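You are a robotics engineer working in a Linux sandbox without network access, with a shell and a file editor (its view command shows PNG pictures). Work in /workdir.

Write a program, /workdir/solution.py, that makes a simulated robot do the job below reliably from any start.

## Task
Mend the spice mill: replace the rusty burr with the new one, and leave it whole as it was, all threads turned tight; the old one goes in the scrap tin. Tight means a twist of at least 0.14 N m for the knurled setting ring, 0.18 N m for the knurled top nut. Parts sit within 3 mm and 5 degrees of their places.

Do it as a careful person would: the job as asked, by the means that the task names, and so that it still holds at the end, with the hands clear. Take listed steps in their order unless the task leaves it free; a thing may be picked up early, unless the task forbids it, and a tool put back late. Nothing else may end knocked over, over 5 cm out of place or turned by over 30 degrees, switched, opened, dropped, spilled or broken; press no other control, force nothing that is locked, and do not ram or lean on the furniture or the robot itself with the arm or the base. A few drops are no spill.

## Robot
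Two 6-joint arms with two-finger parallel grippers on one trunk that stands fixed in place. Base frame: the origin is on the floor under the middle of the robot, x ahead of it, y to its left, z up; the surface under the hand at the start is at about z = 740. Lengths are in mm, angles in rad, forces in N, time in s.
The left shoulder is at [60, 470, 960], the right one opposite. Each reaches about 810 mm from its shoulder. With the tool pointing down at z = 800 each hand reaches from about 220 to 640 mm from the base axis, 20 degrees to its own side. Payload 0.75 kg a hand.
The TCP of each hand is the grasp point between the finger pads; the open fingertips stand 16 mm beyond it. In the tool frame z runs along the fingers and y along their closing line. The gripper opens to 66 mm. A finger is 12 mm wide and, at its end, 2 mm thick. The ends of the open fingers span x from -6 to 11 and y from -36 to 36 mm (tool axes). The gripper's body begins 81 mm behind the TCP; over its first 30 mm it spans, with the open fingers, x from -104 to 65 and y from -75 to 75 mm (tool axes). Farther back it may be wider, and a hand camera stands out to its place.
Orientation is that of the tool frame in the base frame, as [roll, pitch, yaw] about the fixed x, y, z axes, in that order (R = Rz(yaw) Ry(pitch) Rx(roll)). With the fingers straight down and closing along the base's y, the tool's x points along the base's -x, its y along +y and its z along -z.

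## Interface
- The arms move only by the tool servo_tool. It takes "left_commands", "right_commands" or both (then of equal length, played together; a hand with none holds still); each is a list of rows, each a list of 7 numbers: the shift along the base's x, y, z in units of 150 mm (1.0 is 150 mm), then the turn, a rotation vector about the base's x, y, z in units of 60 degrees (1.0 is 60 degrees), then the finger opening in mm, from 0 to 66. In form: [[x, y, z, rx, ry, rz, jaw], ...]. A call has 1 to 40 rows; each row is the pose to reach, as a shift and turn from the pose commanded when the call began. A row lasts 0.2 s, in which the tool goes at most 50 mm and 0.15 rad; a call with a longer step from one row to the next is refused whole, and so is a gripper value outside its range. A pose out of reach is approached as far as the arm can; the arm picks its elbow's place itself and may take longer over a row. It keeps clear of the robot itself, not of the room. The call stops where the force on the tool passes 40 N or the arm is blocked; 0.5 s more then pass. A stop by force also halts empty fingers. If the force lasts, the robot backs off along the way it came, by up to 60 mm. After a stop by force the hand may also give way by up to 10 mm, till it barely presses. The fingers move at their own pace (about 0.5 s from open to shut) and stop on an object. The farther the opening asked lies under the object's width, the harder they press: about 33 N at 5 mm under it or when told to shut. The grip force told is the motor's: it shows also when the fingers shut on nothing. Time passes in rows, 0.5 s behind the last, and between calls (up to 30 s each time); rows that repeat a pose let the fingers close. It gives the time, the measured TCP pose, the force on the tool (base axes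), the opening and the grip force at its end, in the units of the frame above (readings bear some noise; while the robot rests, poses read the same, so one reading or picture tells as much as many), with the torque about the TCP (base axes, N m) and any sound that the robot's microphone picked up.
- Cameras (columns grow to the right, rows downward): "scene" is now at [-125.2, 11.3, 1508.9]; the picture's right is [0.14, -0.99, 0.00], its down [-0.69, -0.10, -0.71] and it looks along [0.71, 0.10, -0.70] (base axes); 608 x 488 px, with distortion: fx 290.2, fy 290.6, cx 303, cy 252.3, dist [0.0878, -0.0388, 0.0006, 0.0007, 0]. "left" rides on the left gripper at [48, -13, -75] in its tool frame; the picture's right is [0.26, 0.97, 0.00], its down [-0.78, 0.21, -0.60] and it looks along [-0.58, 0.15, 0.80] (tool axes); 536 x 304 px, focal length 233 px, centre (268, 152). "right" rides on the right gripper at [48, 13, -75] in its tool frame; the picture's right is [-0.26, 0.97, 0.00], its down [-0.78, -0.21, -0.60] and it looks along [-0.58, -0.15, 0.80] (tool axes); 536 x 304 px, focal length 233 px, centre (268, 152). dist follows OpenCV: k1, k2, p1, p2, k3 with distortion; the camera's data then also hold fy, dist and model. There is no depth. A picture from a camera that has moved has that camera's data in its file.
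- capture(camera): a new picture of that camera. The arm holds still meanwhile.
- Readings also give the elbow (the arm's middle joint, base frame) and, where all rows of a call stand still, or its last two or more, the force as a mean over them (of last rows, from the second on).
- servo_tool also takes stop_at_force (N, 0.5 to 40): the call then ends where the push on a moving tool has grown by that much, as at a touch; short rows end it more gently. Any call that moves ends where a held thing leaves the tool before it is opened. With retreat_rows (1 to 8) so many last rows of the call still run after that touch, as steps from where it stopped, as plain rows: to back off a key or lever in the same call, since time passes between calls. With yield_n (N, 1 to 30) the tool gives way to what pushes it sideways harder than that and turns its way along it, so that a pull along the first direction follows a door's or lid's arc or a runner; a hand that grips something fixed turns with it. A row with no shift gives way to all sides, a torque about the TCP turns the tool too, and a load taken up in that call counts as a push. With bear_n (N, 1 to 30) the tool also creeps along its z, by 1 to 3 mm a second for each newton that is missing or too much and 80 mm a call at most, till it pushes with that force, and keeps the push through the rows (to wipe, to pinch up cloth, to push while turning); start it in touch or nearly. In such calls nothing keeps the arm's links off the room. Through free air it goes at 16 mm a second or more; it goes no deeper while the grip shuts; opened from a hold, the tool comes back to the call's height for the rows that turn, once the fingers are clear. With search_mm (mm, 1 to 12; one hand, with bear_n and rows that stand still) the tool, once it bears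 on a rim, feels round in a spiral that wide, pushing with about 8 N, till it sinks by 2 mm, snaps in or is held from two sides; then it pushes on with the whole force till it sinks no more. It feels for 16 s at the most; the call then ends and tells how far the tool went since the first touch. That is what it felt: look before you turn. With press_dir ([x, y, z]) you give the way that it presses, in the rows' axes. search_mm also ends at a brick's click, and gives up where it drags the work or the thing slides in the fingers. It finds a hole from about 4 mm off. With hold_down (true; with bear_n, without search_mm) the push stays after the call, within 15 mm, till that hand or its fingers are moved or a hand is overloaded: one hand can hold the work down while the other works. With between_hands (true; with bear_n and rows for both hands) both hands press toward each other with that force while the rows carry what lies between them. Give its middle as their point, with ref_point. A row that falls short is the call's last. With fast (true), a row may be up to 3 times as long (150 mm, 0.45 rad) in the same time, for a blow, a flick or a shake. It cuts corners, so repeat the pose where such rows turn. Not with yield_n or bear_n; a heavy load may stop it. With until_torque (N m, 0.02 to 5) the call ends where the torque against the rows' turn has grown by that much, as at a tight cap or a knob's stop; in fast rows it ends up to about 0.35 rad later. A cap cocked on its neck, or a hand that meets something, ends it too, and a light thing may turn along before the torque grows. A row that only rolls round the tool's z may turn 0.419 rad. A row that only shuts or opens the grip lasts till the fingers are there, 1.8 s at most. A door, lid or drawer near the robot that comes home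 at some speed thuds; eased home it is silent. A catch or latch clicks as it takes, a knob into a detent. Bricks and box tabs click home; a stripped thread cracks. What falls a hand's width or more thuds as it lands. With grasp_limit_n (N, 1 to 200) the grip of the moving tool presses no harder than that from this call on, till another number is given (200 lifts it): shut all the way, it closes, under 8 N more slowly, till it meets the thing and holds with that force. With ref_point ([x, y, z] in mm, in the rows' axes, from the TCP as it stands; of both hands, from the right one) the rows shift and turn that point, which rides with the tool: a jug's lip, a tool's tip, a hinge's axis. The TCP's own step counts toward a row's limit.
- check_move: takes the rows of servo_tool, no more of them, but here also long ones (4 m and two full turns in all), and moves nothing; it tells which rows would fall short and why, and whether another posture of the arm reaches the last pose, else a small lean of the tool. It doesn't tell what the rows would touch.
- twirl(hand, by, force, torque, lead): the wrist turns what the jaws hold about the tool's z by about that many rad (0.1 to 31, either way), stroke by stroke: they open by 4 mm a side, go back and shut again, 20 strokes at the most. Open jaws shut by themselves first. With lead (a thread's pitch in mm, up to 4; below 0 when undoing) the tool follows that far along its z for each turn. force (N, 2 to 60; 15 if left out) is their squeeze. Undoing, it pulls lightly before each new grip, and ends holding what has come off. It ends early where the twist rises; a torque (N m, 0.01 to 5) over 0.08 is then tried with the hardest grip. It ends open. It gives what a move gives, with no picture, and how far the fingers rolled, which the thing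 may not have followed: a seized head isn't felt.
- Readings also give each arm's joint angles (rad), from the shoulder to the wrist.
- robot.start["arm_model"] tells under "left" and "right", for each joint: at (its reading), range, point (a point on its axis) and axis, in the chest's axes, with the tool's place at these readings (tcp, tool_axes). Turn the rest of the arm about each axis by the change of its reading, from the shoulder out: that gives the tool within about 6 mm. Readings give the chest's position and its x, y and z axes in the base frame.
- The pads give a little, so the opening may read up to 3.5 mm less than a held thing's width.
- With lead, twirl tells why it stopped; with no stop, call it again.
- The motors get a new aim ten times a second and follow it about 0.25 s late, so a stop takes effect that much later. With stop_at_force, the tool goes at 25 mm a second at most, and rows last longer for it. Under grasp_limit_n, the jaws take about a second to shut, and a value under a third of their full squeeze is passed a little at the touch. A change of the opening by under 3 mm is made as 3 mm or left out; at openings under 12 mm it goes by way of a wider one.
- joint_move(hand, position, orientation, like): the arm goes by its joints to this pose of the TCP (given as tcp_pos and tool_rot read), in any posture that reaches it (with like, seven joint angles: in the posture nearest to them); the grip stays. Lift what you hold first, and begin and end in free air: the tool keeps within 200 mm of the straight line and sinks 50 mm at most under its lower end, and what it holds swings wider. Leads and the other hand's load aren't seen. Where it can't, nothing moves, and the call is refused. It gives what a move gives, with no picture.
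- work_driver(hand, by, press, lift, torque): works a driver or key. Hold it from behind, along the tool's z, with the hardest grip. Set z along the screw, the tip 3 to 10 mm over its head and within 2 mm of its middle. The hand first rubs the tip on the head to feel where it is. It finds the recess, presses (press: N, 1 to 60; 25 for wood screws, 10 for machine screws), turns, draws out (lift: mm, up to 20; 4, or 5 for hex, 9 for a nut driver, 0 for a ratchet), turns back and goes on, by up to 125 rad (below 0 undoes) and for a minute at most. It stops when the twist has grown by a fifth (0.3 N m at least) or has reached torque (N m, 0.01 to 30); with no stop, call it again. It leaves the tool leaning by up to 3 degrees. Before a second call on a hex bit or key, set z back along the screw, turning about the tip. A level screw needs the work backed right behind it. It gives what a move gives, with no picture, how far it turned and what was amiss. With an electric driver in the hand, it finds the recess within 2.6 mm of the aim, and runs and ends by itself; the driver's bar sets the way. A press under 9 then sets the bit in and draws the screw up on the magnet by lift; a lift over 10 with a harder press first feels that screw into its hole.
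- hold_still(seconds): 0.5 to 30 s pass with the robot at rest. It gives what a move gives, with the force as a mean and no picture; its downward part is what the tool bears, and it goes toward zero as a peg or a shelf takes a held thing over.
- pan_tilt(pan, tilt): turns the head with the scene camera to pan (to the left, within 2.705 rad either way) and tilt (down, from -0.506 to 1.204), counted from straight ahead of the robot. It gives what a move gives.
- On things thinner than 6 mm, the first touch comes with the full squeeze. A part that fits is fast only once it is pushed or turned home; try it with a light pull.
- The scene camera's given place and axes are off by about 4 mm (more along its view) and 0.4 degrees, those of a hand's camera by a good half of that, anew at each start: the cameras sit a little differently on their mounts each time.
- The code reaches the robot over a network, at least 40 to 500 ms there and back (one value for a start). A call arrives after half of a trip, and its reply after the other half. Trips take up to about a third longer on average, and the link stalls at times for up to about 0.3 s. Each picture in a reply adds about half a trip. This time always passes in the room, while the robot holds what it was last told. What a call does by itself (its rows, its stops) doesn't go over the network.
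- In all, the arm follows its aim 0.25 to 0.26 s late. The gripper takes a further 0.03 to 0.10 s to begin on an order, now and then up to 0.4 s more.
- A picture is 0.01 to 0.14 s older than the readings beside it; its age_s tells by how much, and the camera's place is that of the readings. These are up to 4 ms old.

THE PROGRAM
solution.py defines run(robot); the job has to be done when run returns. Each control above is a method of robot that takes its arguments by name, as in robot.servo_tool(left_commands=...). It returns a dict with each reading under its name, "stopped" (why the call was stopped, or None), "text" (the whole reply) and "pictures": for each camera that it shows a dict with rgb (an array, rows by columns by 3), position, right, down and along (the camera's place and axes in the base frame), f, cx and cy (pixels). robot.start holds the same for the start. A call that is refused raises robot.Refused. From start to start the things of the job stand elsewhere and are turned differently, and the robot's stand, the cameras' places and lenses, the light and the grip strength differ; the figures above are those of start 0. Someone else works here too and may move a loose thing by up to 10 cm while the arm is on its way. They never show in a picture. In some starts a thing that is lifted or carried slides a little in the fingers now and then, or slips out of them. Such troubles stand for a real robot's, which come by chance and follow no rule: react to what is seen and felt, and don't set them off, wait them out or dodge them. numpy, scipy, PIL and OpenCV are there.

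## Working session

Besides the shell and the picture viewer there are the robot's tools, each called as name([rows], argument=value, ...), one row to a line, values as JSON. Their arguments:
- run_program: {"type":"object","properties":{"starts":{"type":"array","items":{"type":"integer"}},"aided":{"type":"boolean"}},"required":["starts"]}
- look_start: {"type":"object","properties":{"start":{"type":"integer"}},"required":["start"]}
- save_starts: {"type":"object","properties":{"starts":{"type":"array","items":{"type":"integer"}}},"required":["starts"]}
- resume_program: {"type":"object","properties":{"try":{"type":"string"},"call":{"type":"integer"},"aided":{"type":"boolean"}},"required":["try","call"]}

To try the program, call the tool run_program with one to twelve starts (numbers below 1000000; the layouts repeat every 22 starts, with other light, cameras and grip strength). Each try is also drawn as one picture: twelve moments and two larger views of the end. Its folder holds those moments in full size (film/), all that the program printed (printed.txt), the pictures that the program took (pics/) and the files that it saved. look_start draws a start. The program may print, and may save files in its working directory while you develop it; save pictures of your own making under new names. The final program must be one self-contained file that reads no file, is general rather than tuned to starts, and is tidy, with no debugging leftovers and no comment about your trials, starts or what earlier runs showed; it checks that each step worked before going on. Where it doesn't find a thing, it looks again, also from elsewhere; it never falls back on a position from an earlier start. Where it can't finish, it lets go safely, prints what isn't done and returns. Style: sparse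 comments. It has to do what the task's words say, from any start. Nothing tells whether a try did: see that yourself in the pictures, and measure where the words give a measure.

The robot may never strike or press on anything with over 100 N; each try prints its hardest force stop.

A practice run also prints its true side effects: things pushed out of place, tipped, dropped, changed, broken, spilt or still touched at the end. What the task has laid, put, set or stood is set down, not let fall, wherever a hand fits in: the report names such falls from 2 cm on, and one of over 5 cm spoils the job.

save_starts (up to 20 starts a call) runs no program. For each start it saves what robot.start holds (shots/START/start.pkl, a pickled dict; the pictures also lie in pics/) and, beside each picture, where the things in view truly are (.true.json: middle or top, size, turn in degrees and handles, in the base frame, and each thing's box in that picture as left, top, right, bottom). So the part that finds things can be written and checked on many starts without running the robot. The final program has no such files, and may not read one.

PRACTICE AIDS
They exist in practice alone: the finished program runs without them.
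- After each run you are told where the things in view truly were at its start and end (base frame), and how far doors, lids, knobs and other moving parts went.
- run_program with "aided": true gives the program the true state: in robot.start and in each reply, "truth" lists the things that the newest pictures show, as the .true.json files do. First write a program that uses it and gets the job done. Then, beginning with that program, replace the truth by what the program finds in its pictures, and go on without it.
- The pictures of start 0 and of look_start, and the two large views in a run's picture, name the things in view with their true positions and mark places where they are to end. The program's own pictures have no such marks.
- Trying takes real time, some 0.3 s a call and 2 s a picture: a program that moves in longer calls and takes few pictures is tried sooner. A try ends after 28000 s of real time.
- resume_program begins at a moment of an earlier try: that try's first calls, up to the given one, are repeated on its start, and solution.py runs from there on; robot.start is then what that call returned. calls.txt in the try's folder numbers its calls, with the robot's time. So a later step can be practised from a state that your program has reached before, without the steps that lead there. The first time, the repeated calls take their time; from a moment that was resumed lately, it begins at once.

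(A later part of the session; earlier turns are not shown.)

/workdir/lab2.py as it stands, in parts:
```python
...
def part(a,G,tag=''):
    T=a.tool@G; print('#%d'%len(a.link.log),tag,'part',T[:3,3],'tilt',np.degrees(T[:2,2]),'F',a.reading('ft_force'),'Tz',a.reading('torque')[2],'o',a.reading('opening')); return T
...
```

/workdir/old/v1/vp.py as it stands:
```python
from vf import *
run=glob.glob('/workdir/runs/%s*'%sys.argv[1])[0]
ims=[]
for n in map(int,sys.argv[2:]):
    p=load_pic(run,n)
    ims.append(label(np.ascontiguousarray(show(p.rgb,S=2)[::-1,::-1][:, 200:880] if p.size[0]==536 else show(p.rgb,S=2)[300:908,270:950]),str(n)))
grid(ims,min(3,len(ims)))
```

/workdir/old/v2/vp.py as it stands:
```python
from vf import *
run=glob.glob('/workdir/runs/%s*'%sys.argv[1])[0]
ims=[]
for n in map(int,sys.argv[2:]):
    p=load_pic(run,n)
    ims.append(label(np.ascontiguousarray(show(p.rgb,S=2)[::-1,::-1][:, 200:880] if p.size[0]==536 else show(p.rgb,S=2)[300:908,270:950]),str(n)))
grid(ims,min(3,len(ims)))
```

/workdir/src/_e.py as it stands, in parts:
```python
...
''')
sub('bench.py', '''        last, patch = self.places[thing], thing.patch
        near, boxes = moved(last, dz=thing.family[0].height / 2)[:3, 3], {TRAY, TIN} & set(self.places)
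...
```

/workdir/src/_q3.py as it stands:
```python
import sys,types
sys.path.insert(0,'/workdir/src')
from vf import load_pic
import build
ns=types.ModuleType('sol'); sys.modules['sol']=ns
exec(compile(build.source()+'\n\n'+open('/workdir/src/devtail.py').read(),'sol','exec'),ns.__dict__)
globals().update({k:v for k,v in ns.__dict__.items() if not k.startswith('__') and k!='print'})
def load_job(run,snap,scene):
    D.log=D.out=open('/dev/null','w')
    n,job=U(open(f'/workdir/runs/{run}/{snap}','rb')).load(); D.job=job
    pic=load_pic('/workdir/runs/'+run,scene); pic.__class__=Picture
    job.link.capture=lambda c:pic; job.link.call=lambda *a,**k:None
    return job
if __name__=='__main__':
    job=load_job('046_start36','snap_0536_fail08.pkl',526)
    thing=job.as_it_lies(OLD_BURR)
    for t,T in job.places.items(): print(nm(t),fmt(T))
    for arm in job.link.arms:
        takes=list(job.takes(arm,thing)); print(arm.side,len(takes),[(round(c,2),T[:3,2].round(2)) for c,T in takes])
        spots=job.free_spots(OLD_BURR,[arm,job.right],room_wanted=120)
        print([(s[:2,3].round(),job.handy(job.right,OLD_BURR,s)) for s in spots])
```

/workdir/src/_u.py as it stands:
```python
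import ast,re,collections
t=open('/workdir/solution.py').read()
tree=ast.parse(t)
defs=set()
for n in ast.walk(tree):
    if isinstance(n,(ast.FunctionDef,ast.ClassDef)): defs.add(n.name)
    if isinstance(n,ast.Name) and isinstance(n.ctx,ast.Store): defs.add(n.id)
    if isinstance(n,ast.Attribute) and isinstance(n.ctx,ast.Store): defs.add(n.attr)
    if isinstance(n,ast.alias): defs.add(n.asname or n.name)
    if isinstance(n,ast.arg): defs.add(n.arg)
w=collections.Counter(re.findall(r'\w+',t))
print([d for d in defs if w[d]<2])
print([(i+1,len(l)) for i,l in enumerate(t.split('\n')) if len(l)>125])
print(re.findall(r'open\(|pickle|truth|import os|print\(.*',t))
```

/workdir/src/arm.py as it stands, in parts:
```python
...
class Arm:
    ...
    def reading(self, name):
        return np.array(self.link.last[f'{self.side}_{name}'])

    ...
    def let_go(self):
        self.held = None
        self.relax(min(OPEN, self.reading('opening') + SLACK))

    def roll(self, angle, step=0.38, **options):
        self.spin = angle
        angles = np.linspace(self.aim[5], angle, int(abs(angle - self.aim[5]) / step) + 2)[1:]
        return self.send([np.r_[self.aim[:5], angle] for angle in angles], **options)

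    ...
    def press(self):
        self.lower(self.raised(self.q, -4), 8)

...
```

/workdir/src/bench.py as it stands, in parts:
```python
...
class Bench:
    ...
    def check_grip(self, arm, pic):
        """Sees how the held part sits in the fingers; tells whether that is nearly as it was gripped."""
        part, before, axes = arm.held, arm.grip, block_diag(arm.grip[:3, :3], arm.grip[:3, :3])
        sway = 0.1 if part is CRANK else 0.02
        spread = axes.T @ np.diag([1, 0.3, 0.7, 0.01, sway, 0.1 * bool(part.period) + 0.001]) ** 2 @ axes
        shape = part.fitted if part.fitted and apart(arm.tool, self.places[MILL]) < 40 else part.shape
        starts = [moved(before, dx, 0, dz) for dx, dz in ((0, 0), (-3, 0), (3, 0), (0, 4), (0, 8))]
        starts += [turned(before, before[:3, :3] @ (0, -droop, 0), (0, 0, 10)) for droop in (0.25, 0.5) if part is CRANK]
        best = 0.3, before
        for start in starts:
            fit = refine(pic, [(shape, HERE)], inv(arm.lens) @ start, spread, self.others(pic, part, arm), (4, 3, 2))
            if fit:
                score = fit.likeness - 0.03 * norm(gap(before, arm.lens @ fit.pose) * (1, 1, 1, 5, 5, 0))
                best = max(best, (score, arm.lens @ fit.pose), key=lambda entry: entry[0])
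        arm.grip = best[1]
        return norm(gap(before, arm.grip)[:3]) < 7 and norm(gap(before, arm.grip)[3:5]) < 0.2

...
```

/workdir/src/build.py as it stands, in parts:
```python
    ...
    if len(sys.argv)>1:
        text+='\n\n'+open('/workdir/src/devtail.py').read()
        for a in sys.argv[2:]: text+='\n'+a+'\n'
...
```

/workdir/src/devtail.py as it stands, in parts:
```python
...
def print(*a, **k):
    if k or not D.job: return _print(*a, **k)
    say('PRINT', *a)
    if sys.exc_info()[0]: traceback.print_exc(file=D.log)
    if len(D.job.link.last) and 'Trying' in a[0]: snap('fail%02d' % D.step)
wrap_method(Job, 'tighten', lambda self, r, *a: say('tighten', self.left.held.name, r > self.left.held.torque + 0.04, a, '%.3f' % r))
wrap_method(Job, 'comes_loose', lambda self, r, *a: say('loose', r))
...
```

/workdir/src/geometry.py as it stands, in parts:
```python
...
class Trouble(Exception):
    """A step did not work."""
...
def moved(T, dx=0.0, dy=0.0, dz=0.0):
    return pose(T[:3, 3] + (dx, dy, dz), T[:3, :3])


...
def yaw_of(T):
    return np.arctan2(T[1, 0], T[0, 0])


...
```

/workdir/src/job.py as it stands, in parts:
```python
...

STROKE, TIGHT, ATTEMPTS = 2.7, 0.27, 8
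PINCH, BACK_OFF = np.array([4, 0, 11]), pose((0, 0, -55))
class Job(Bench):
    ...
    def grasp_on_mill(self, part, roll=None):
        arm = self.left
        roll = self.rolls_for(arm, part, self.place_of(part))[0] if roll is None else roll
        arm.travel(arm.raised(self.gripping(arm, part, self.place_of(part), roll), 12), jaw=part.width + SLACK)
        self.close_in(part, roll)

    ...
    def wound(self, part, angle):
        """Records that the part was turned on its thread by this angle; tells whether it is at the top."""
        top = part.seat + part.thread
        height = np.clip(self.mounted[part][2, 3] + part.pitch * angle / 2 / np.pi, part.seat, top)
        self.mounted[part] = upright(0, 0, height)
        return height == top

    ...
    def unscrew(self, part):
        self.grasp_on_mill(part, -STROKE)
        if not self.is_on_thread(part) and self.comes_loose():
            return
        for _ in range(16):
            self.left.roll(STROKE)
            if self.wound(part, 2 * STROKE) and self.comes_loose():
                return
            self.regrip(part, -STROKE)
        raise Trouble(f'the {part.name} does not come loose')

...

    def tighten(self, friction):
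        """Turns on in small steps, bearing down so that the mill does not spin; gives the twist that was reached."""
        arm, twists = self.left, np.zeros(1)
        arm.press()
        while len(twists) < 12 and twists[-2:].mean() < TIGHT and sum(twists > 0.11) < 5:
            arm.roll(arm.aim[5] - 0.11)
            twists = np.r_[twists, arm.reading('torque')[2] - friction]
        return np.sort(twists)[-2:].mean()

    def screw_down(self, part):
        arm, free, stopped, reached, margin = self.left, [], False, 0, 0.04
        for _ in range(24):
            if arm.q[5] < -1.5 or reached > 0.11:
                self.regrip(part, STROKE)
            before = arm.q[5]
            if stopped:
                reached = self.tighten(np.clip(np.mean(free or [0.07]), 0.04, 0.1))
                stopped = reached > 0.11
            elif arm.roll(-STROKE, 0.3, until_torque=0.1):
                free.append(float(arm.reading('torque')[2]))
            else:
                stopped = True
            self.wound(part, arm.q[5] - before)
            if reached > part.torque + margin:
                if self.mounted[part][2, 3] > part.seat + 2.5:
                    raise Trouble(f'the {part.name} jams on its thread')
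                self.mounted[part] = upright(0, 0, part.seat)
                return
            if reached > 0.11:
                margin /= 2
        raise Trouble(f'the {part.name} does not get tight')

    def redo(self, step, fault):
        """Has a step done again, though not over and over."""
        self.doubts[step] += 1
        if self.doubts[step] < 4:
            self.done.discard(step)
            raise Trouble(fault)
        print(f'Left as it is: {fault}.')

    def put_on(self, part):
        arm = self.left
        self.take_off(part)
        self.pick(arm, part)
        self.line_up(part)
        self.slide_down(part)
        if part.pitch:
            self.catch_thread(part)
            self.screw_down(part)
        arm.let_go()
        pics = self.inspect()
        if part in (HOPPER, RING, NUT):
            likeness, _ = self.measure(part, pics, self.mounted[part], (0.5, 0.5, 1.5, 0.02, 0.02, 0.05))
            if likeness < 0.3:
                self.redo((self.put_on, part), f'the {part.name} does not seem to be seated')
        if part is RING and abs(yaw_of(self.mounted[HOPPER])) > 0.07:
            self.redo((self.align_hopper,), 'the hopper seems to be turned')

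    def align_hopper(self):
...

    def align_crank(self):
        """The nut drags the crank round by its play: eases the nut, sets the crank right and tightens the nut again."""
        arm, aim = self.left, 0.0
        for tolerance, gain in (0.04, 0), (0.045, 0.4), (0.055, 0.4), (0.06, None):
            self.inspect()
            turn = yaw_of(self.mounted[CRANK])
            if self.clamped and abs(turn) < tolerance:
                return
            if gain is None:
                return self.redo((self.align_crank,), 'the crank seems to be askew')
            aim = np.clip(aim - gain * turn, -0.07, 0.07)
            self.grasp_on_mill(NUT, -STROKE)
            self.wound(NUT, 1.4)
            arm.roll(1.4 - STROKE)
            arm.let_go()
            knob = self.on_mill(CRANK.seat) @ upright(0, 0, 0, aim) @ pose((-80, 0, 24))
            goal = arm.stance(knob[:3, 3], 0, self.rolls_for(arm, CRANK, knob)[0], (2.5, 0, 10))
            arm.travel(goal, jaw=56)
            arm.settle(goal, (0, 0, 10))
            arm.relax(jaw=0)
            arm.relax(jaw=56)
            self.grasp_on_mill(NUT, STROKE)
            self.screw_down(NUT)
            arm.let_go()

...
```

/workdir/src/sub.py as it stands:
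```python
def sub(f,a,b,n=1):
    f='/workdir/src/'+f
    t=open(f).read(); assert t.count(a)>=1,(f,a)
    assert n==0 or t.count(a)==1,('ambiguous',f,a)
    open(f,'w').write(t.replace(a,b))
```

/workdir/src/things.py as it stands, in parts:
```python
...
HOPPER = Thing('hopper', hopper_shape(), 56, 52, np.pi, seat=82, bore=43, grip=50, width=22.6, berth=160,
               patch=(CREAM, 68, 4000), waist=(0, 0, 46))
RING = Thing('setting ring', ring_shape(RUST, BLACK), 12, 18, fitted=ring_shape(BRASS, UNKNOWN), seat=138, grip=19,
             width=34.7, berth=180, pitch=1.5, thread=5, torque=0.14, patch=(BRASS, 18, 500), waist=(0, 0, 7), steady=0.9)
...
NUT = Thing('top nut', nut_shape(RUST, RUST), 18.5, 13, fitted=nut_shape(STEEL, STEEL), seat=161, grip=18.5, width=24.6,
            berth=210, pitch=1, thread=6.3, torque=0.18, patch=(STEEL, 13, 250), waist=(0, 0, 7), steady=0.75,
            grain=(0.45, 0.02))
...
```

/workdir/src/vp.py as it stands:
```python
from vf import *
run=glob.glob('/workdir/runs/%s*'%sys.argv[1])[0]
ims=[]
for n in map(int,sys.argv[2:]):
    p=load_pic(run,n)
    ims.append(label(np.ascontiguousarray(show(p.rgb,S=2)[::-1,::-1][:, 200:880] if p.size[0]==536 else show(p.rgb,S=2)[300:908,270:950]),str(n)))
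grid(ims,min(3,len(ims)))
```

View /workdir/tmp/m.png

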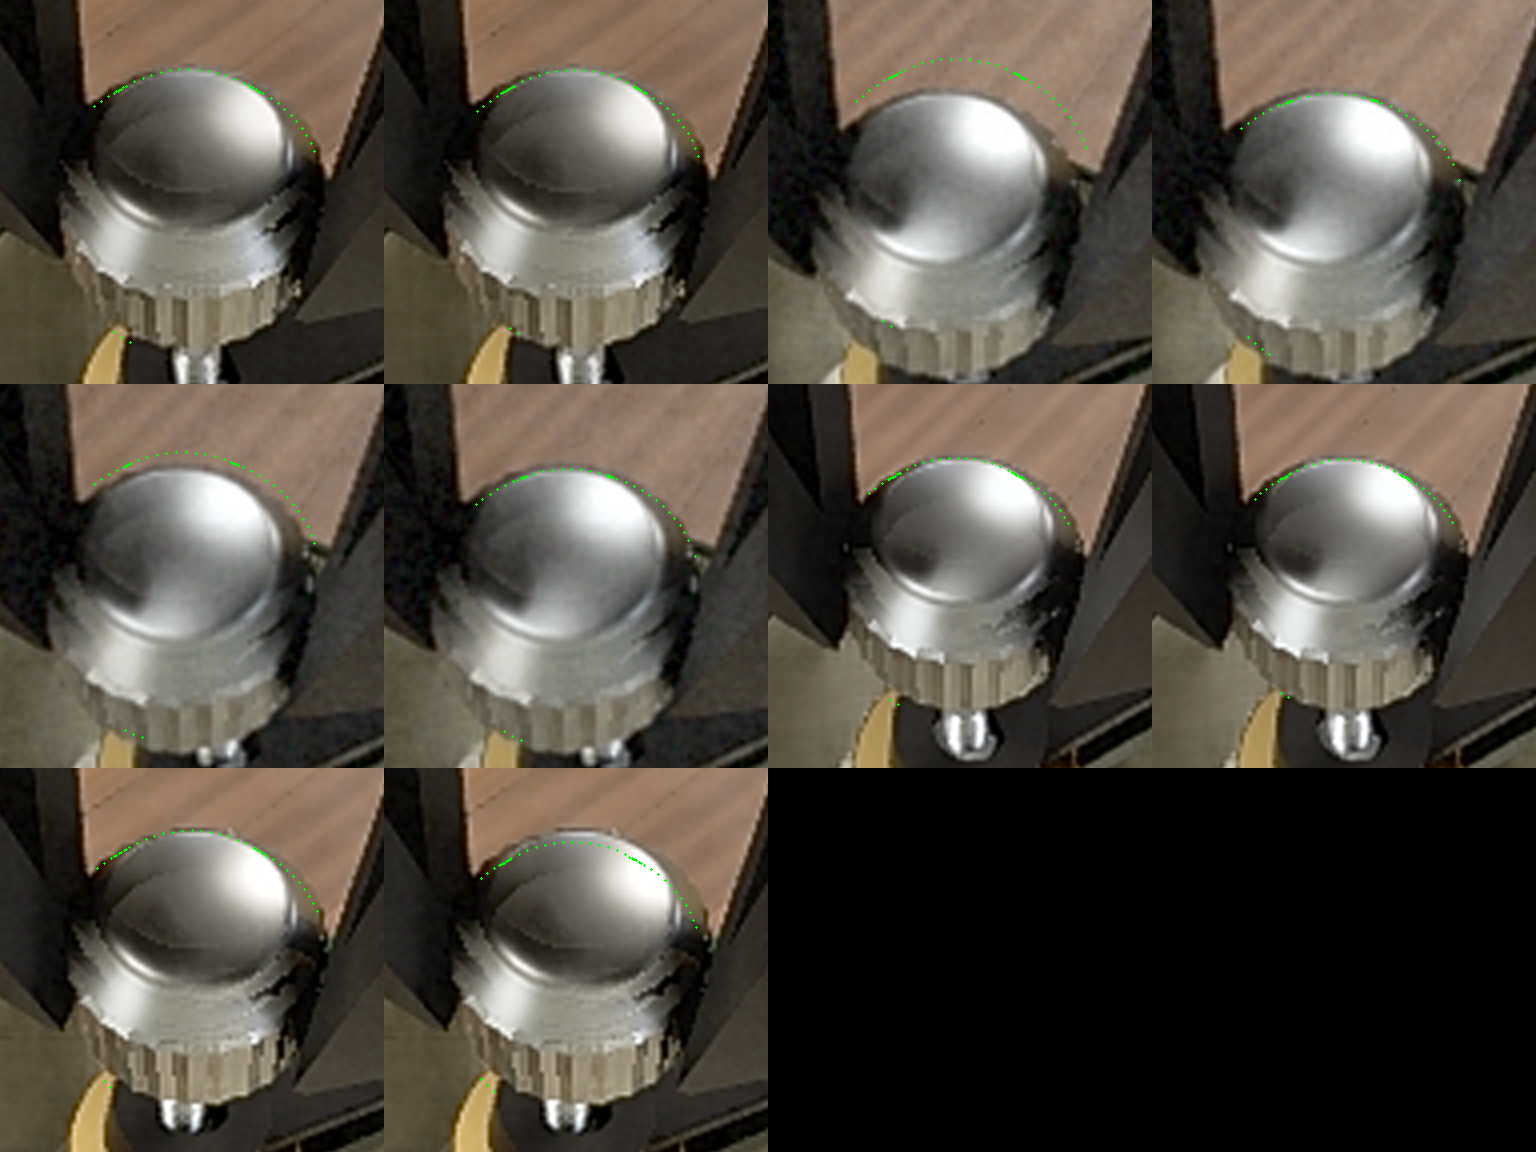

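```bash
cd /workdir && mkdir -p old/v8 && cp src/{geometry,vision,things,arm,bench,job}.py old/v8/ && cd src && python - <<'E'
from sub import sub
sub('bench.py', """        starts = [moved(before, dx, 0, dz) for dx, dz in ((0, 0), (-3, 0), (3, 0), (0, 4), (0, 8))]
""", """        starts = [moved(before, dx) for dx in (0, -3, 3)]
        starts += [moved(before, dz=dz) for dz in (4, 8) if part is not NUT]  # too little of the nut shows to tell its depth
""")
sub('job.py', "STROKE, TIGHT, ATTEMPTS = 2.7, 0.27, 8", "STROKE, EASE, SPARE_TWIST, ATTEMPTS = 2.7, 1.9, 0.13, 8")
sub('job.py', """            return
        for _ in range(16):
""", """            return
        self.left.press()
        for _ in range(16):
""")
sub('job.py', """    def tighten(self, friction):
        \"\"\"Turns on in small steps, bearing down so that the mill does not spin; gives the twist that was reached.\"\"\"
        arm, twists = self.left, np.zeros(1)
        arm.press()
        while len(twists) < 12 and twists[-2:].mean() < TIGHT and sum(twists > 0.11) < 5:
            arm.roll(arm.aim[5] - 0.11)
            twists = np.r_[twists, arm.reading('torque')[2] - friction]
        return np.sort(twists)[-2:].mean()
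""", """    def tighten(self, wanted, friction):
        \"\"\"Turns on in small steps, bearing down so that the mill does not spin; gives the twist that was reached.\"\"\"
        arm, twists = self.left, np.zeros(1)
        for _ in range(11):
            if arm.reading('ft_force')[2] < 4:
                arm.press()
            arm.roll(arm.aim[5] - 0.11)
            twists = np.r_[twists, arm.reading('torque')[2] - friction]
            slipping = twists[-1] < twists.max() - 0.09 or sum(twists > 0.11) > 7
            if slipping or twists[-2:].mean() > wanted:
                break
        return np.sort(twists)[-2:].mean()
""")
sub('job.py', "self.left, [], False, 0, 0.04", "self.left, [], False, 0, 0.09")
sub('job.py', "self.tighten(np.clip(", "self.tighten(part.torque + SPARE_TWIST, np.clip(")
sub('job.py', "                margin /= 2\n", "                margin = max(margin - 0.02, 0.03)\n")
sub('job.py', """        if part is RING and abs(yaw_of(self.mounted[HOPPER])) > 0.07:
            self.redo((self.align_hopper,), 'the hopper seems to be turned')
""", """        if part is RING:
            self.check_hopper()

    def check_hopper(self):
        if abs(yaw_of(self.mounted[HOPPER])) > 0.07:
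            self.redo((self.align_hopper,), 'the hopper seems to be turned')
""")
sub('job.py', """    def align_crank(self):
""", """    def ease_nut(self):
        \"\"\"Frees the crank, which would else take the ring round with it.\"\"\"
        arm = self.left
        self.grasp_on_mill(NUT, -STROKE)
        self.wound(NUT, EASE)
        arm.press()
        arm.roll(EASE - STROKE)
        if arm.reading('torque')[2] < -0.16:
            raise Trouble('the top nut still clamps the crank')
        arm.let_go()

    def align_crank(self):
""")
sub('job.py', """abs(turn) < tolerance:
                return
""", """abs(turn) < tolerance:
                return self.check_hopper()
""")
sub('job.py', """            self.grasp_on_mill(NUT, -STROKE)
            self.wound(NUT, 1.4)
            arm.roll(1.4 - STROKE)
            arm.let_go()
""", """            self.ease_nut()
""")
sub('devtail.py', "r > self.left.held.torque + 0.04, a,", "np.round(a, 3),")
E
grep -n "def moved" -A3 geometry.py; cd .. && python src/build.py && python src/_u.py && python src/build.py dev WALL=4200 "LOUD=('PRINT','ERROR')"
```

```text
52:def moved(T, dx=0.0, dy=0.0, dz=0.0):
53-    return pose(T[:3, 3] + (dx, dy, dz), T[:3, :3])
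54-
55-
1868 lines
['run']
[]
["print(f'Left as it is: {fault}.')", "print(f'Trying to {name}: {trouble}.')", "print('Not done: ' + '; '.join(steps[step] for step in left) + '.' if left else 'The mill is mended.')"]
2050 lines
```

run_program(starts=[88,89,90,91,92,93,94,95,96,97,98,99], aided=true)

```text
start 88: the program ran to its end; ended at 1291 s after 823 calls; force stops 0; side effects: none; picture: runs/059_start88/film.png
truly, at the start (base frame, mm): spice mill body middle [511.0, 243.0, 826.0], turned -152.0 degrees; new burr middle [437.0, -10.0, 761.0], turned -116.0 degrees; mill hopper middle [512.0, 243.0, 850.0], turned -152.0 degrees; mill crank middle [547.0, 261.0, 907.0], turned -152.0 degrees; knurled setting ring middle [512.0, 243.0, 884.0], turned -152.0 degrees; knurled top nut middle [512.0, 243.0, 910.0], turned -152.0 degrees; rusty burr middle [512.0, 243.0, 827.0], turned -152.0 degrees; scrap tin top [614.0, -81.0, 744.0], turned -111.0 degrees; spare part tray middle [437.0, -10.0, 746.0], turned -116.0 degrees
truly, at the end (base frame, mm): spice mill body middle [511.0, 243.0, 826.0], turned -153.0 degrees; mill hopper middle [511.0, 242.0, 850.0], turned -154.0 degrees; mill crank middle [546.0, 261.0, 907.0], turned -152.0 degrees; knurled setting ring middle [511.0, 242.0, 884.0], turned -10.0 degrees; knurled top nut middle [511.0, 242.0, 910.0], turned 112.0 degrees; rusty burr middle [615.0, -82.0, 761.0], turned 159.0 degrees; scrap tin top [614.0, -81.0, 744.0], turned -111.0 degrees; small yellow t-shirt middle [562.0, 591.0, 774.0], its own corners (two of the hem, then the upper outer ends) [[562.0, 522.0, 742.0], [562.0, 579.0, 741.0], [656.0, 620.0, 741.0], [480.0, 532.0, 745.0]], the middle of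 its top edge [567.0, 682.0, 741.0], 21% lying open
#170 300s PRINT Trying to take off the top nut: the top nut left the fingers.
#172 302s PRINT Trying to take off the top nut: the left arm was stopped (stopped in row 1 (left hand): the held thing left the tool; the commanded pose is now the measured one).
#531 824s PRINT Trying to fit the setting ring: the setting ring left the fingers.
#823 1291s PRINT The mill is mended.

start 89: the program ran to its end; ended at 1404 s after 813 calls; force stops 0; side effects: none; picture: runs/059_start89/film.png
truly, at the start (base frame, mm): spice mill body middle [456.0, 97.0, 826.0], turned -78.0 degrees; new burr middle [387.0, -68.0, 761.0], turned -97.0 degrees; mill hopper middle [457.0, 97.0, 850.0], turned -78.0 degrees; mill crank middle [449.0, 136.0, 907.0], turned -78.0 degrees; knurled setting ring middle [457.0, 97.0, 884.0], turned -78.0 degrees; knurled top nut middle [457.0, 97.0, 910.0], turned -78.0 degrees; rusty burr middle [457.0, 97.0, 827.0], turned -78.0 degrees; scrap tin top [601.0, -96.0, 744.0], turned -104.0 degrees; spare part tray middle [387.0, -68.0, 746.0], turned -97.0 degrees
truly, at the end (base frame, mm): spice mill body middle [455.0, 97.0, 826.0], turned -79.0 degrees; new burr middle [456.0, 97.0, 827.0], turned 170.0 degrees; mill hopper middle [455.0, 97.0, 850.0], turned -80.0 degrees; mill crank middle [449.0, 136.0, 907.0], turned -79.0 degrees; knurled setting ring middle [456.0, 97.0, 884.0], turned 68.0 degrees; knurled top nut middle [456.0, 97.0, 910.0], turned 165.0 degrees; rusty burr middle [606.0, -92.0, 761.0], turned -124.0 degrees; scrap tin top [601.0, -96.0, 744.0], turned -104.0 degrees; small yellow t-shirt middle [562.0, 541.0, 774.0], its own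 corners (two of the hem, then the upper outer ends) [[562.0, 472.0, 742.0], [562.0, 529.0, 741.0], [656.0, 570.0, 741.0], [480.0, 482.0, 745.0]], the middle of its top edge [567.0, 632.0, 741.0], 21% lying open
#484 837s PRINT Trying to fit the setting ring: the setting ring left the fingers.
#613 1058s PRINT Trying to fit the top nut: the top nut left the fingers.
#813 1404s PRINT The mill is mended.

start 90: the program ran to its end; ended at 1278 s after 770 calls; force stops 0; side effects: none; picture: runs/059_start90/film.png
truly, at the start (base frame, mm): spice mill body middle [547.0, 230.0, 826.0], turned -64.0 degrees; new burr middle [397.0, -30.0, 761.0], turned -93.0 degrees; mill hopper middle [548.0, 230.0, 850.0], turned -64.0 degrees; mill crank middle [530.0, 266.0, 907.0], turned -64.0 degrees; knurled setting ring middle [548.0, 230.0, 884.0], turned -64.0 degrees; knurled top nut middle [548.0, 230.0, 910.0], turned -64.0 degrees; rusty burr middle [548.0, 230.0, 827.0], turned -64.0 degrees; scrap tin top [605.0, -85.0, 744.0], turned -90.0 degrees; spare part tray middle [397.0, -30.0, 746.0], turned -93.0 degrees
truly, at the end (base frame, mm): spice mill body middle [546.0, 229.0, 826.0], turned -65.0 degrees; mill hopper middle [546.0, 228.0, 850.0], turned -66.0 degrees; mill crank middle [530.0, 265.0, 907.0], turned -66.0 degrees; knurled setting ring middle [547.0, 229.0, 884.0], turned 55.0 degrees; knurled top nut middle [547.0, 229.0, 910.0], turned -175.0 degrees; rusty burr middle [610.0, -82.0, 761.0], turned -121.0 degrees; scrap tin top [605.0, -85.0, 744.0], turned -90.0 degrees; small yellow t-shirt middle [562.0, 591.0, 774.0], its own corners (two of the hem, then the upper outer ends) [[562.0, 522.0, 742.0],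 [562.0, 579.0, 741.0], [656.0, 620.0, 741.0], [480.0, 532.0, 745.0]], the middle of its top edge [567.0, 682.0, 741.0], 21% lying open
#770 1278s PRINT The mill is mended.

start 91: the program ran to its end; ended at 1540 s after 833 calls; force stops 0; side effects: none; picture: runs/059_start91/film.png
truly, at the start (base frame, mm): spice mill body middle [456.0, 102.0, 826.0], turned -109.0 degrees; new burr middle [439.0, -86.0, 761.0], turned -94.0 degrees; mill hopper middle [457.0, 102.0, 850.0], turned -109.0 degrees; mill crank middle [470.0, 140.0, 907.0], turned -109.0 degrees; knurled setting ring middle [457.0, 102.0, 884.0], turned -109.0 degrees; knurled top nut middle [457.0, 102.0, 910.0], turned -109.0 degrees; rusty burr middle [457.0, 102.0, 827.0], turned -109.0 degrees; scrap tin top [685.0, -142.0, 744.0], turned -79.0 degrees; spare part tray middle [439.0, -86.0, 746.0], turned -94.0 degrees
truly, at the end (base frame, mm): spice mill body middle [451.0, 100.0, 826.0], turned -114.0 degrees; new burr middle [451.0, 100.0, 827.0], turned -173.0 degrees; mill hopper middle [451.0, 100.0, 850.0], turned -115.0 degrees; mill crank middle [467.0, 137.0, 907.0], turned -113.0 degrees; knurled setting ring middle [451.0, 100.0, 884.0], turned 18.0 degrees; knurled top nut middle [451.0, 100.0, 910.0], turned 144.0 degrees; rusty burr middle [687.0, -144.0, 761.0], turned -173.0 degrees; scrap tin top [685.0, -142.0, 744.0], turned -79.0 degrees; small yellow t-shirt middle [612.0, 491.0, 774.0], its own corners (two of the hem, then the upper outer ends) [[612.0, 422.0, 742.0], [612.0, 479.0, 741.0], [706.0, 520.0, 741.0], [530.0, 432.0, 745.0]], the middle of its top edge [617.0, 582.0, 741.0], 21% lying open
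#248 474s PRINT Trying to take off the setting ring: the setting ring left the fingers.
#278 522s PRINT Trying to take off the setting ring: the setting ring left the fingers.
#833 1540s PRINT The mill is mended.

start 92: the program ran to its end; ended at 1583 s after 785 calls; force stops 0; side effects: none; picture: runs/059_start92/film.png
truly, at the start (base frame, mm): spice mill body middle [499.0, 115.0, 826.0], turned -138.0 degrees; new burr middle [493.0, -155.0, 761.0], turned -62.0 degrees; mill hopper middle [500.0, 115.0, 850.0], turned -138.0 degrees; mill crank middle [529.0, 142.0, 907.0], turned -138.0 degrees; knurled setting ring middle [500.0, 115.0, 884.0], turned -138.0 degrees; knurled top nut middle [500.0, 115.0, 910.0], turned -138.0 degrees; rusty burr middle [500.0, 115.0, 827.0], turned -138.0 degrees; scrap tin top [705.0, -235.0, 744.0], turned -90.0 degrees; spare part tray middle [493.0, -155.0, 746.0], turned -62.0 degrees
truly, at the end (base frame, mm): spice mill body middle [499.0, 115.0, 826.0], turned -138.0 degrees; new burr middle [499.0, 114.0, 827.0], turned -16.0 degrees; mill hopper middle [499.0, 114.0, 850.0], turned -137.0 degrees; mill crank middle [528.0, 142.0, 907.0], turned -136.0 degrees; knurled setting ring middle [499.0, 115.0, 884.0], turned 3.0 degrees; knurled top nut middle [499.0, 115.0, 910.0], turned 111.0 degrees; rusty burr middle [710.0, -232.0, 761.0], turned 163.0 degrees; scrap tin top [705.0, -235.0, 744.0], turned -90.0 degrees; small yellow t-shirt middle [662.0, 441.0, 774.0], its own corners (two of the hem, then the upper outer ends) [[662.0, 372.0, 742.0], [662.0, 429.0, 741.0], [756.0, 470.0, 741.0], [580.0, 382.0, 745.0]], the middle of its top edge [667.0, 532.0, 741.0],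 21% lying open; spare part tray middle [494.0, -155.0, 746.0], turned -62.0 degrees
#593 1195s PRINT Trying to fit the top nut: the top nut left the fingers.
#785 1583s PRINT The mill is mended.

start 93: the program ran to its end; ended at 1203 s after 727 calls; force stops 0; side effects: none; picture: runs/059_start93/film.png
truly, at the start (base frame, mm): spice mill body middle [412.0, 86.0, 826.0], turned -54.0 degrees; new burr middle [447.0, -111.0, 761.0], turned -107.0 degrees; mill hopper middle [413.0, 86.0, 850.0], turned -54.0 degrees; mill crank middle [389.0, 118.0, 907.0], turned -54.0 degrees; knurled setting ring middle [413.0, 86.0, 884.0], turned -54.0 degrees; knurled top nut middle [413.0, 86.0, 910.0], turned -54.0 degrees; rusty burr middle [413.0, 86.0, 827.0], turned -54.0 degrees; scrap tin top [608.0, -106.0, 744.0], turned -90.0 degrees; spare part tray middle [447.0, -111.0, 746.0], turned -107.0 degrees; small yellow t-shirt middle [562.0, 541.0, 774.0], its own corners (two of the hem, then the upper outer ends) [[562.0, 472.0, 742.0], [562.0, 529.0, 741.0], [656.0, 570.0, 741.0], [480.0, 482.0, 745.0]], the middle of its top edge [567.0, 632.0, 741.0], 21% lying open
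truly, at the end (base frame, mm): spice mill body middle [412.0, 86.0, 826.0], turned -54.0 degrees; new burr middle [413.0, 86.0, 827.0], turned -71.0 degrees; mill hopper middle [413.0, 86.0, 850.0], turned -55.0 degrees; mill crank middle [389.0, 118.0, 907.0], turned -53.0 degrees; knurled setting ring middle [412.0, 86.0, 884.0], turned 91.0 degrees; knurled top nut middle [412.0, 86.0, 910.0], turned -146.0 degrees; rusty burr middle [615.0, -103.0, 761.0], turned -98.0 degrees; scrap tin top [608.0, -106.0, 744.0], turned -90.0 degrees; small yellow t-shirt middle [562.0, 541.0, 774.0], its own corners (two of the hem, then the upper outer ends) [[562.0, 472.0, 742.0], [562.0, 529.0, 741.0], [656.0, 570.0, 741.0], [480.0, 482.0, 745.0]], the middle of its top edge [567.0, 632.0, 741.0], 21% lying open; spare part tray middle [448.0, -110.0, 746.0], turned -107.0 degrees
#727 1203s PRINT The mill is mended.

start 94: the program ran to its end; ended at 1237 s after 536 calls; force stops 0; side effects: none; picture: runs/059_start94/film.png
truly, at the start (base frame, mm): spice mill body middle [501.0, 172.0, 826.0], turned -133.0 degrees; new burr middle [481.0, -91.0, 761.0], turned -63.0 degrees; mill hopper middle [501.0, 172.0, 850.0], turned -133.0 degrees; mill crank middle [528.0, 201.0, 907.0], turned -133.0 degrees; knurled setting ring middle [501.0, 172.0, 884.0], turned -133.0 degrees; knurled top nut middle [501.0, 172.0, 910.0], turned -133.0 degrees; rusty burr middle [501.0, 172.0, 827.0], turned -133.0 degrees; scrap tin top [655.0, -135.0, 744.0], turned -90.0 degrees; spare part tray middle [481.0, -91.0, 746.0], turned -63.0 degrees
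truly, at the end (base frame, mm): spice mill body middle [501.0, 172.0, 826.0], turned -133.0 degrees; new burr middle [501.0, 172.0, 827.0], turned -36.0 degrees; mill hopper middle [330.0, 323.0, 785.0], turned -113.0 degrees; mill crank middle [399.0, 484.0, 756.0], turned -99.0 degrees; knurled setting ring middle [322.0, 153.0, 746.0], turned 51.0 degrees; knurled top nut middle [310.0, -15.0, 749.0], turned 65.0 degrees; rusty burr middle [660.0, -132.0, 761.0], turned -172.0 degrees; scrap tin top [655.0, -135.0, 744.0], turned -90.0 degrees; small yellow t-shirt middle [612.0, 541.0, 774.0], its own corners (two of the hem, then the upper outer ends) [[612.0, 472.0, 742.0], [612.0, 529.0, 741.0], [706.0, 570.0, 741.0], [530.0, 482.0, 745.0]], the middle of its top edge [617.0, 632.0, 741.0], 21% lying open
#422 829s PRINT Trying to fit the hopper: the hopper left the fingers.
#446 899s PRINT Trying to fit the hopper: the hand cannot get at the hopper.
#460 952s PRINT Trying to fit the hopper: the hand cannot get at the hopper.
#474 1001s PRINT Trying to fit the hopper: the hand cannot get at the hopper.
#488 1050s PRINT Trying to fit the hopper: the hand cannot get at the hopper.
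#502 1103s PRINT Trying to fit the hopper: the hand cannot get at the hopper.
#516 1150s PRINT Trying to fit the hopper: the hand cannot get at the hopper.
#530 1196s PRINT Trying to fit the hopper: the hand cannot get at the hopper.
#536 1237s PRINT Not done: fit the hopper; set the hopper straight; fit the setting ring; fit the crank; fit the top nut; set the crank straight.

start 95: the program ran to its end; ended at 1298 s after 772 calls; force stops 0; side effects: none; picture: runs/059_start95/film.png
truly, at the start (base frame, mm): spice mill body middle [392.0, 25.0, 826.0], turned -93.0 degrees; new burr middle [421.0, -158.0, 761.0], turned -101.0 degrees; mill hopper middle [393.0, 25.0, 850.0], turned -93.0 degrees; mill crank middle [395.0, 65.0, 907.0], turned -93.0 degrees; knurled setting ring middle [393.0, 25.0, 884.0], turned -93.0 degrees; knurled top nut middle [393.0, 25.0, 910.0], turned -93.0 degrees; rusty burr middle [393.0, 25.0, 827.0], turned -93.0 degrees; scrap tin top [598.0, -180.0, 744.0], turned -112.0 degrees; spare part tray middle [421.0, -158.0, 746.0], turned -101.0 degrees; scrap tin middle [598.0, -180.0, 755.0], turned -112.0 degrees
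truly, at the end (base frame, mm): spice mill body middle [391.0, 25.0, 826.0], turned -93.0 degrees; new burr middle [391.0, 25.0, 827.0], turned 173.0 degrees; mill hopper middle [391.0, 25.0, 850.0], turned -94.0 degrees; mill crank middle [393.0, 65.0, 907.0], turned -91.0 degrees; knurled setting ring middle [392.0, 25.0, 884.0], turned 41.0 degrees; knurled top nut middle [392.0, 25.0, 910.0], turned 135.0 degrees; rusty burr middle [600.0, -179.0, 761.0], turned -21.0 degrees; scrap tin top [598.0, -180.0, 744.0], turned -112.0 degrees; small yellow t-shirt middle [562.0, 491.0, 774.0], its own corners (two of the hem, then the upper outer ends) [[562.0, 422.0, 742.0], [562.0, 479.0, 741.0], [656.0, 520.0, 741.0], [480.0, 432.0, 745.0]], the middle of its top edge [567.0, 582.0, 741.0], 21% lying open; spare part tray middle [422.0, -156.0, 746.0], turned -101.0 degrees
#772 1298s PRINT The mill is mended.

start 96: the program ran to its end; ended at 1132 s after 674 calls; force stops 0; side effects: none; picture: runs/059_start96/film.png
truly, at the start (base frame, mm): spice mill body middle [523.0, 166.0, 826.0], turned -109.0 degrees; new burr middle [409.0, -59.0, 761.0], turned -99.0 degrees; mill hopper middle [523.0, 166.0, 850.0], turned -109.0 degrees; mill crank middle [537.0, 203.0, 907.0], turned -109.0 degrees; knurled setting ring middle [523.0, 166.0, 884.0], turned -109.0 degrees; knurled top nut middle [523.0, 166.0, 910.0], turned -109.0 degrees; rusty burr middle [523.0, 166.0, 827.0], turned -109.0 degrees; scrap tin top [606.0, -135.0, 744.0], turned -103.0 degrees; spare part tray middle [409.0, -59.0, 746.0], turned -99.0 degrees
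truly, at the end (base frame, mm): spice mill body middle [522.0, 166.0, 826.0], turned -110.0 degrees; mill hopper middle [522.0, 166.0, 850.0], turned -110.0 degrees; mill crank middle [537.0, 203.0, 907.0], turned -112.0 degrees; knurled setting ring middle [523.0, 166.0, 884.0], turned 36.0 degrees; knurled top nut middle [523.0, 166.0, 910.0], turned 145.0 degrees; rusty burr middle [609.0, -134.0, 761.0], turned -144.0 degrees; scrap tin top [606.0, -135.0, 744.0], turned -103.0 degrees; small yellow t-shirt middle [562.0, 541.0, 774.0], its own corners (two of the hem, then the upper outer ends) [[562.0, 472.0, 742.0], [562.0, 529.0, 741.0], [656.0, 570.0, 741.0], [480.0, 482.0, 745.0]], the middle of its top edge [567.0, 632.0, 741.0], 21% lying open
#674 1132s PRINT The mill is mended.

start 97: the program ran to its end; ended at 2048 s after 927 calls; force stops 0; side effects: none; picture: runs/059_start97/film.png
truly, at the start (base frame, mm): spice mill body middle [469.0, 118.0, 826.0], turned -95.0 degrees; new burr middle [454.0, -152.0, 761.0], turned -109.0 degrees; mill hopper middle [470.0, 118.0, 850.0], turned -95.0 degrees; mill crank middle [473.0, 158.0, 907.0], turned -95.0 degrees; knurled setting ring middle [470.0, 118.0, 884.0], turned -95.0 degrees; knurled top nut middle [470.0, 118.0, 910.0], turned -95.0 degrees; rusty burr middle [470.0, 118.0, 827.0], turned -95.0 degrees; scrap tin top [671.0, -146.0, 744.0], turned -92.0 degrees; spare part tray middle [454.0, -152.0, 746.0], turned -109.0 degrees
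truly, at the end (base frame, mm): spice mill body middle [460.0, 113.0, 826.0], turned -104.0 degrees; new burr middle [461.0, 113.0, 827.0], turned -97.0 degrees; mill hopper middle [460.0, 113.0, 850.0], turned -105.0 degrees; mill crank middle [469.0, 152.0, 907.0], turned -101.0 degrees; knurled setting ring middle [461.0, 113.0, 884.0], turned 35.0 degrees; knurled top nut middle [461.0, 113.0, 910.0], turned 132.0 degrees; rusty burr middle [676.0, -142.0, 761.0], turned -146.0 degrees; scrap tin top [671.0, -146.0, 744.0], turned -92.0 degrees; small yellow t-shirt middle [612.0, 491.0, 774.0], its own corners (two of the hem, then the upper outer ends) [[612.0, 422.0, 742.0], [612.0, 479.0, 741.0], [706.0, 520.0, 741.0], [530.0, 432.0, 745.0]], the middle of its top edge [617.0, 582.0, 741.0], 21% lying open; spare part tray middle [454.0, -152.0, 746.0], turned -109.0 degrees
#199 431s PRINT Trying to take off the crank: the crank left the fingers.
#297 652s PRINT Trying to take off the hopper: the hopper left the fingers.
#927 2048s PRINT The mill is mended.

start 98: the program ran to its end; ended at 1607 s after 788 calls; force stops 0; side effects: none; picture: runs/059_start98/film.png
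truly, at the start (base frame, mm): spice mill body middle [455.0, 133.0, 826.0], turned -97.0 degrees; new burr middle [481.0, -171.0, 761.0], turned -72.0 degrees; mill hopper middle [456.0, 133.0, 850.0], turned -97.0 degrees; mill crank middle [461.0, 173.0, 907.0], turned -97.0 degrees; knurled setting ring middle [456.0, 133.0, 884.0], turned -97.0 degrees; knurled top nut middle [456.0, 133.0, 910.0], turned -97.0 degrees; rusty burr middle [456.0, 133.0, 827.0], turned -97.0 degrees; scrap tin top [688.0, -143.0, 744.0], turned -106.0 degrees; spare part tray middle [481.0, -171.0, 746.0], turned -72.0 degrees
truly, at the end (base frame, mm): spice mill body middle [455.0, 133.0, 826.0], turned -97.0 degrees; new burr middle [455.0, 133.0, 827.0], turned -28.0 degrees; mill hopper middle [455.0, 132.0, 850.0], turned -97.0 degrees; mill crank middle [459.0, 173.0, 907.0], turned -94.0 degrees; knurled setting ring middle [455.0, 133.0, 884.0], turned 53.0 degrees; knurled top nut middle [455.0, 133.0, 910.0], turned -168.0 degrees; rusty burr middle [689.0, -140.0, 761.0], turned -157.0 degrees; scrap tin top [688.0, -143.0, 744.0], turned -106.0 degrees; small yellow t-shirt middle [612.0, 491.0, 774.0], its own corners (two of the hem, then the upper outer ends) [[612.0, 422.0, 742.0], [612.0, 479.0, 741.0], [706.0, 520.0, 741.0], [530.0, 432.0, 745.0]], the middle of its top edge [617.0, 582.0, 741.0], 21% lying open; spare part tray middle [481.0, -171.0, 746.0], turned -72.0 degrees
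#191 396s PRINT Trying to take off the crank: the crank left the fingers.
#788 1607s PRINT The mill is mended.

start 99: the program ran to its end; ended at 1240 s after 769 calls; force stops 0; side effects: none; picture: runs/059_start99/film.png
truly, at the start (base frame, mm): spice mill body middle [453.0, 125.0, 826.0], turned -142.0 degrees; new burr middle [456.0, -36.0, 761.0], turned -89.0 degrees; mill hopper middle [453.0, 124.0, 850.0], turned -142.0 degrees; mill crank middle [485.0, 149.0, 907.0], turned -142.0 degrees; knurled setting ring middle [453.0, 124.0, 884.0], turned -142.0 degrees; knurled top nut middle [453.0, 124.0, 910.0], turned -142.0 degrees; rusty burr middle [453.0, 124.0, 827.0], turned -142.0 degrees; scrap tin top [604.0, -131.0, 744.0], turned -72.0 degrees; spare part tray middle [456.0, -36.0, 746.0], turned -89.0 degrees
truly, at the end (base frame, mm): spice mill body middle [453.0, 125.0, 826.0], turned -142.0 degrees; new burr middle [454.0, 124.0, 827.0], turned -154.0 degrees; mill hopper middle [454.0, 124.0, 850.0], turned -142.0 degrees; mill crank middle [486.0, 147.0, 907.0], turned -145.0 degrees; knurled setting ring middle [453.0, 124.0, 884.0], turned -27.0 degrees; knurled top nut middle [453.0, 124.0, 910.0], turned 100.0 degrees; rusty burr middle [606.0, -127.0, 761.0], turned 167.0 degrees; scrap tin top [604.0, -131.0, 744.0], turned -72.0 degrees; small yellow t-shirt middle [562.0, 541.0, 774.0], its own corners (two of the hem, then the upper outer ends) [[562.0, 472.0, 742.0], [562.0, 529.0, 741.0], [656.0, 570.0, 741.0], [480.0, 482.0, 745.0]], the middle of its top edge [567.0, 632.0, 741.0], 21% lying open
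#769 1240s PRINT The mill is mended.
```

```bash
cd /workdir; for r in runs/059_*; do l=$(awk '/== step 13/{f=1} f&&/inspected/' $r/out.txt | sed -E 's/.*rel //; s/opper/h/; s/ ring/ r/; s/crank/c/; s/p nut/n/; s/ +/ /g' | uniq | tr '\n' '|'); echo "${r:14} $l"; done | cut -c1-200; python - <<'E'
import re,glob
for r in sorted(glob.glob('runs/059_*')):
    L=open(r+'/log.txt').read().split('\n')
    seq=[]; out=[]
    for l in L:
        m=re.match(r'(\d+) \S+ servo l (\d+) .*Tz (\S+) o (\S+)',l)
        if m and m[2]=='1': seq.append(m[3][1:] if m[3][0]=='0' else m[3])
        if 'anchor' in l or 'joint' in l or 'shut miss' in l: seq=[]
        if ' tighten ' in l: out.append(('N' if 'nut' in l else 'R')+' '+l.split()[-1][1:4]+': '+' '.join(seq[-7:])); seq=[]
    print(r[14:],' | '.join(out))
E
awk '/== step 11/{f=1} f' runs/059_start94/out.txt | head -24 | cut -c1-210
```

```text
88 h -2 r 143|h -2 r 143 c -2|h 0 r 143 c -6 n -96|h -1 r 143 c 1 n -95|
89 h -1 r 147|h -1 r 147 c 0|h -1 r 147 c -5 n -116|h -1 r 147 c 0 n -116|
90 h -1 r 120|h -1 r 120 c 0|h -1 r 120 c -5 n -107|h -1 r 120 c 6 n -115|h -1 r 120 c -1 n -110|
91 h -1 r 133|h -1 r 133 c 0|h -1 r 133 c -6 n -101|h -1 r 132 c 1 n -102|
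92 h 1 r 141|h 1 r 141 c 0|h 1 r 141 c -5 n -120|h 1 r 141 c 2 n -111|
93 h -1 r 145|h -1 r 145 c 0|h -1 r 145 c -5 n -92|h -1 r 145 c 1 n -92|
94 
95 h -1 r 134|h -1 r 134 c 0|h -1 r 134 c -6 n -140|h -1 r 134 c 2 n -132|
96 h 0 r 146|h 0 r 146 c 0|h 0 r 146 c -2 n -105|
97 h -2 r 139|h -2 r 139 c 0|h -1 r 139 c -5 n -104|h -1 r 139 c 3 n -124|
98 h 0 r 150|h 0 r 150 c -1|h 0 r 150 c -5 n -62|h 0 r 150 c 3 n -71|
99 h 0 r 115|h 0 r 115 c 0|h 0 r 115 c -3 n -118|
88 R .46: .31 .37 .71 | N .32: .18 .28 .33 .34 .35 .41 | N .27: .2 .26 .29 .29 .35 .34 .25
89 R .53: .56 .6 | N .32: .28 .34 .34 .37 .43 | N .33: .2 .28 .27 .29 .35 .41 .39
90 R .39: .25 .29 .64 | N .32: .28 .33 .35 .37 | N .34: .26 .28 .31 .34 .34 .4 .43 | N .31: .23 .25 .26 .33 .37 .4
91 R .53: .56 .64 | N .31: .21 .21 .27 .3 .28 .38 .34 | N .33: .26 .23 .29 .34 .38 .42
92 R .45: .25 .27 .76 | N .35: .25 .23 .28 .32 .39 .39 .47 | N .31: .26 .34 .34 .37 .39 .36 .23
93 R .43: .28 .26 .73 | N .32: .25 .29 .31 .36 .44 | N .32: .29 .35 .36 .42
94 
95 R .43: .3 .27 .69 | N .24: .23 .28 .26 .33 .3 .21 | N .31: .34 .36 .38 .39 | N .30: .23 .26 .26 .34 .36 .37 .38
96 R .35: .22 .26 .57 | N .29: .21 .24 .32 .34 .36 .29 .17
97 R .44: .26 .28 .3 .71 | N .31: .18 .21 .21 .25 .33 .34 .41 | N .26: .25 .23 .31 .31 .34 .32 .23 | N .33: .19 .31 .35 .41 .4
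98 R .28: .21 .22 .28 .39 | N .31: .2 .24 .3 .31 .29 .33 .37 | N .35: .26 .3 .29 .34 .34 .39 .46
99 R .44: .25 .22 .23 .34 .67 | N .26: .24 .25 .3 .32 .16 | N .31: .1 .31 .32 .33 .4
#410 809s == step 11 fit the hopper wall 1439
#415 817s located hopper [365.6 307.1 740.0] yaw -126.6 tilt 0.0 TRUE#415 [374.0, 303.0] foot 740.0 yaw -127.0 tilt 0 
#421 828s > stopped in row 5 (left hand): the held thing left the tool; the commanded pose is now the measured one
#422 829s PRINT Trying to fit the hopper: the hopper left the fingers.
#436 853s recognise 0.59 hopper* hint [336. 334.] [317.8 327.0 740.0] yaw 162.0 tilt 0.0 TRUE#436 [330.0, 323.0] foot 718.0 yaw -113.0 tilt 71
#436 853s FOUND search hopper* [317.8 327.0 740.0] yaw 162.0 tilt 0.0 TRUE#436 [330.0, 323.0] foot 718.0 yaw -113.0 tilt 71
#436 853s == step 11 fit the hopper wall 1522
#446 899s recognise 0.60 hopper* hint [333. 336.] [318.4 328.8 740.0] yaw 162.0 tilt 0.0 TRUE#446 [330.0, 323.0] foot 718.0 yaw -113.0 tilt 71
#446 899s FOUND search hopper* [318.4 328.8 740.0] yaw 162.0 tilt 0.0 TRUE#446 [330.0, 323.0] foot 718.0 yaw -113.0 tilt 71
#446 899s PRINT Trying to fit the hopper: the hand cannot get at the hopper.
#451 935s == step 11 fit the hopper wall 1645
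#460 952s recognise 0.53 hopper* hint [333. 335.] [319.0 329.4 740.0] yaw 162.0 tilt 0.0 TRUE#460 [330.0, 323.0] foot 718.0 yaw -113.0 tilt 71
#460 952s FOUND search hopper* [319.0 329.4 740.0] yaw 162.0 tilt 0.0 TRUE#460 [330.0, 323.0] foot 718.0 yaw -113.0 tilt 71
#460 952s PRINT Trying to fit the hopper: the hand cannot get at the hopper.
#465 983s == step 11 fit the hopper wall 1736
#474 1001s recognise 0.61 hopper* hint [334. 335.] [317.8 328.2 740.0] yaw 162.0 tilt 0.0 TRUE#474 [330.0, 323.0] foot 718.0 yaw -113.0 tilt 71
#474 1001s FOUND search hopper* [317.8 328.2 740.0] yaw 162.0 tilt 0.0 TRUE#474 [330.0, 323.0] foot 718.0 yaw -113.0 tilt 71
#474 1001s PRINT Trying to fit the hopper: the hand cannot get at the hopper.
#479 1033s == step 11 fit the hopper wall 1820
#488 1050s recognise 0.59 hopper* hint [333. 334.] [318.4 328.8 740.0] yaw 162.0 tilt 0.0 TRUE#488 [330.0, 323.0] foot 718.0 yaw -113.0 tilt 71
#488 1050s FOUND search hopper* [318.4 328.8 740.0] yaw 162.0 tilt 0.0 TRUE#488 [330.0, 323.0] foot 718.0 yaw -113.0 tilt 71
#488 1050s PRINT Trying to fit the hopper: the hand cannot get at the hopper.
#493 1086s == step 11 fit the hopper wall 1925
#502 1103s recognise 0.55 hopper* hint [333. 335.] [319.0 329.4 740.0] yaw 162.0 tilt 0.0 TRUE#502 [330.0, 323.0] foot 718.0 yaw -113.0 tilt 71
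```

```bash
cd /workdir/src && grep -l -i crack ../runs/*/log.txt | head; cat _s2.py; ls ../runs/059_start94/*fail*; grep -n "capture" ../runs/059_start94/log.txt | awk -F: '$2+0>420 && $2+0<447' | cut -c1-60; python vp.py 059_start94 $(grep capture ../runs/059_start94/calls.txt | awk '$1>422 && $1<=436{print $1}')
```

```text
from _q3 import *
import sys
P=lambda *a: sys.stdout.write(' '.join(map(str,a))+'\n')
job=load_job('054_start77','snap_0463_step06.pkl',int(sys.argv[1]))
inv_h=HOPPER.family[2]
for xy in (338,212),(500,330),(420,-150),(620,250):
    job.note(inv_h,upright(*xy,740))
    for arm in job.link.arms:
        t0=time.time()
        takes=list(job.takes(arm,inv_h,False))
        plan=takes and next(job.plans(arm,inv_h,job.left,takes),None)
        P(xy,arm.side,len(takes),[round(c,2) for c,T in takes],'%.0fs'%(time.time()-t0))
        if plan:
            take,put=plan
            P('   take',take[:3,3].round(),take[:3,2].round(2),'put',put[:3,3].round(),put[:3,2].round(2),'tilt %.0f'%np.degrees(tilt_of(put@inv(take)@job.places[inv_h]@inv_h.at)))
../runs/059_start94/snap_0422_fail11.pkl
../runs/059_start94/snap_0446_fail11.pkl
../runs/059_start94/snap_0460_fail11.pkl
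../runs/059_start94/snap_0474_fail11.pkl
../runs/059_start94/snap_0488_fail11.pkl
../runs/059_start94/snap_0502_fail11.pkl
../runs/059_start94/snap_0516_fail11.pkl
../runs/059_start94/snap_0530_fail11.pkl
```

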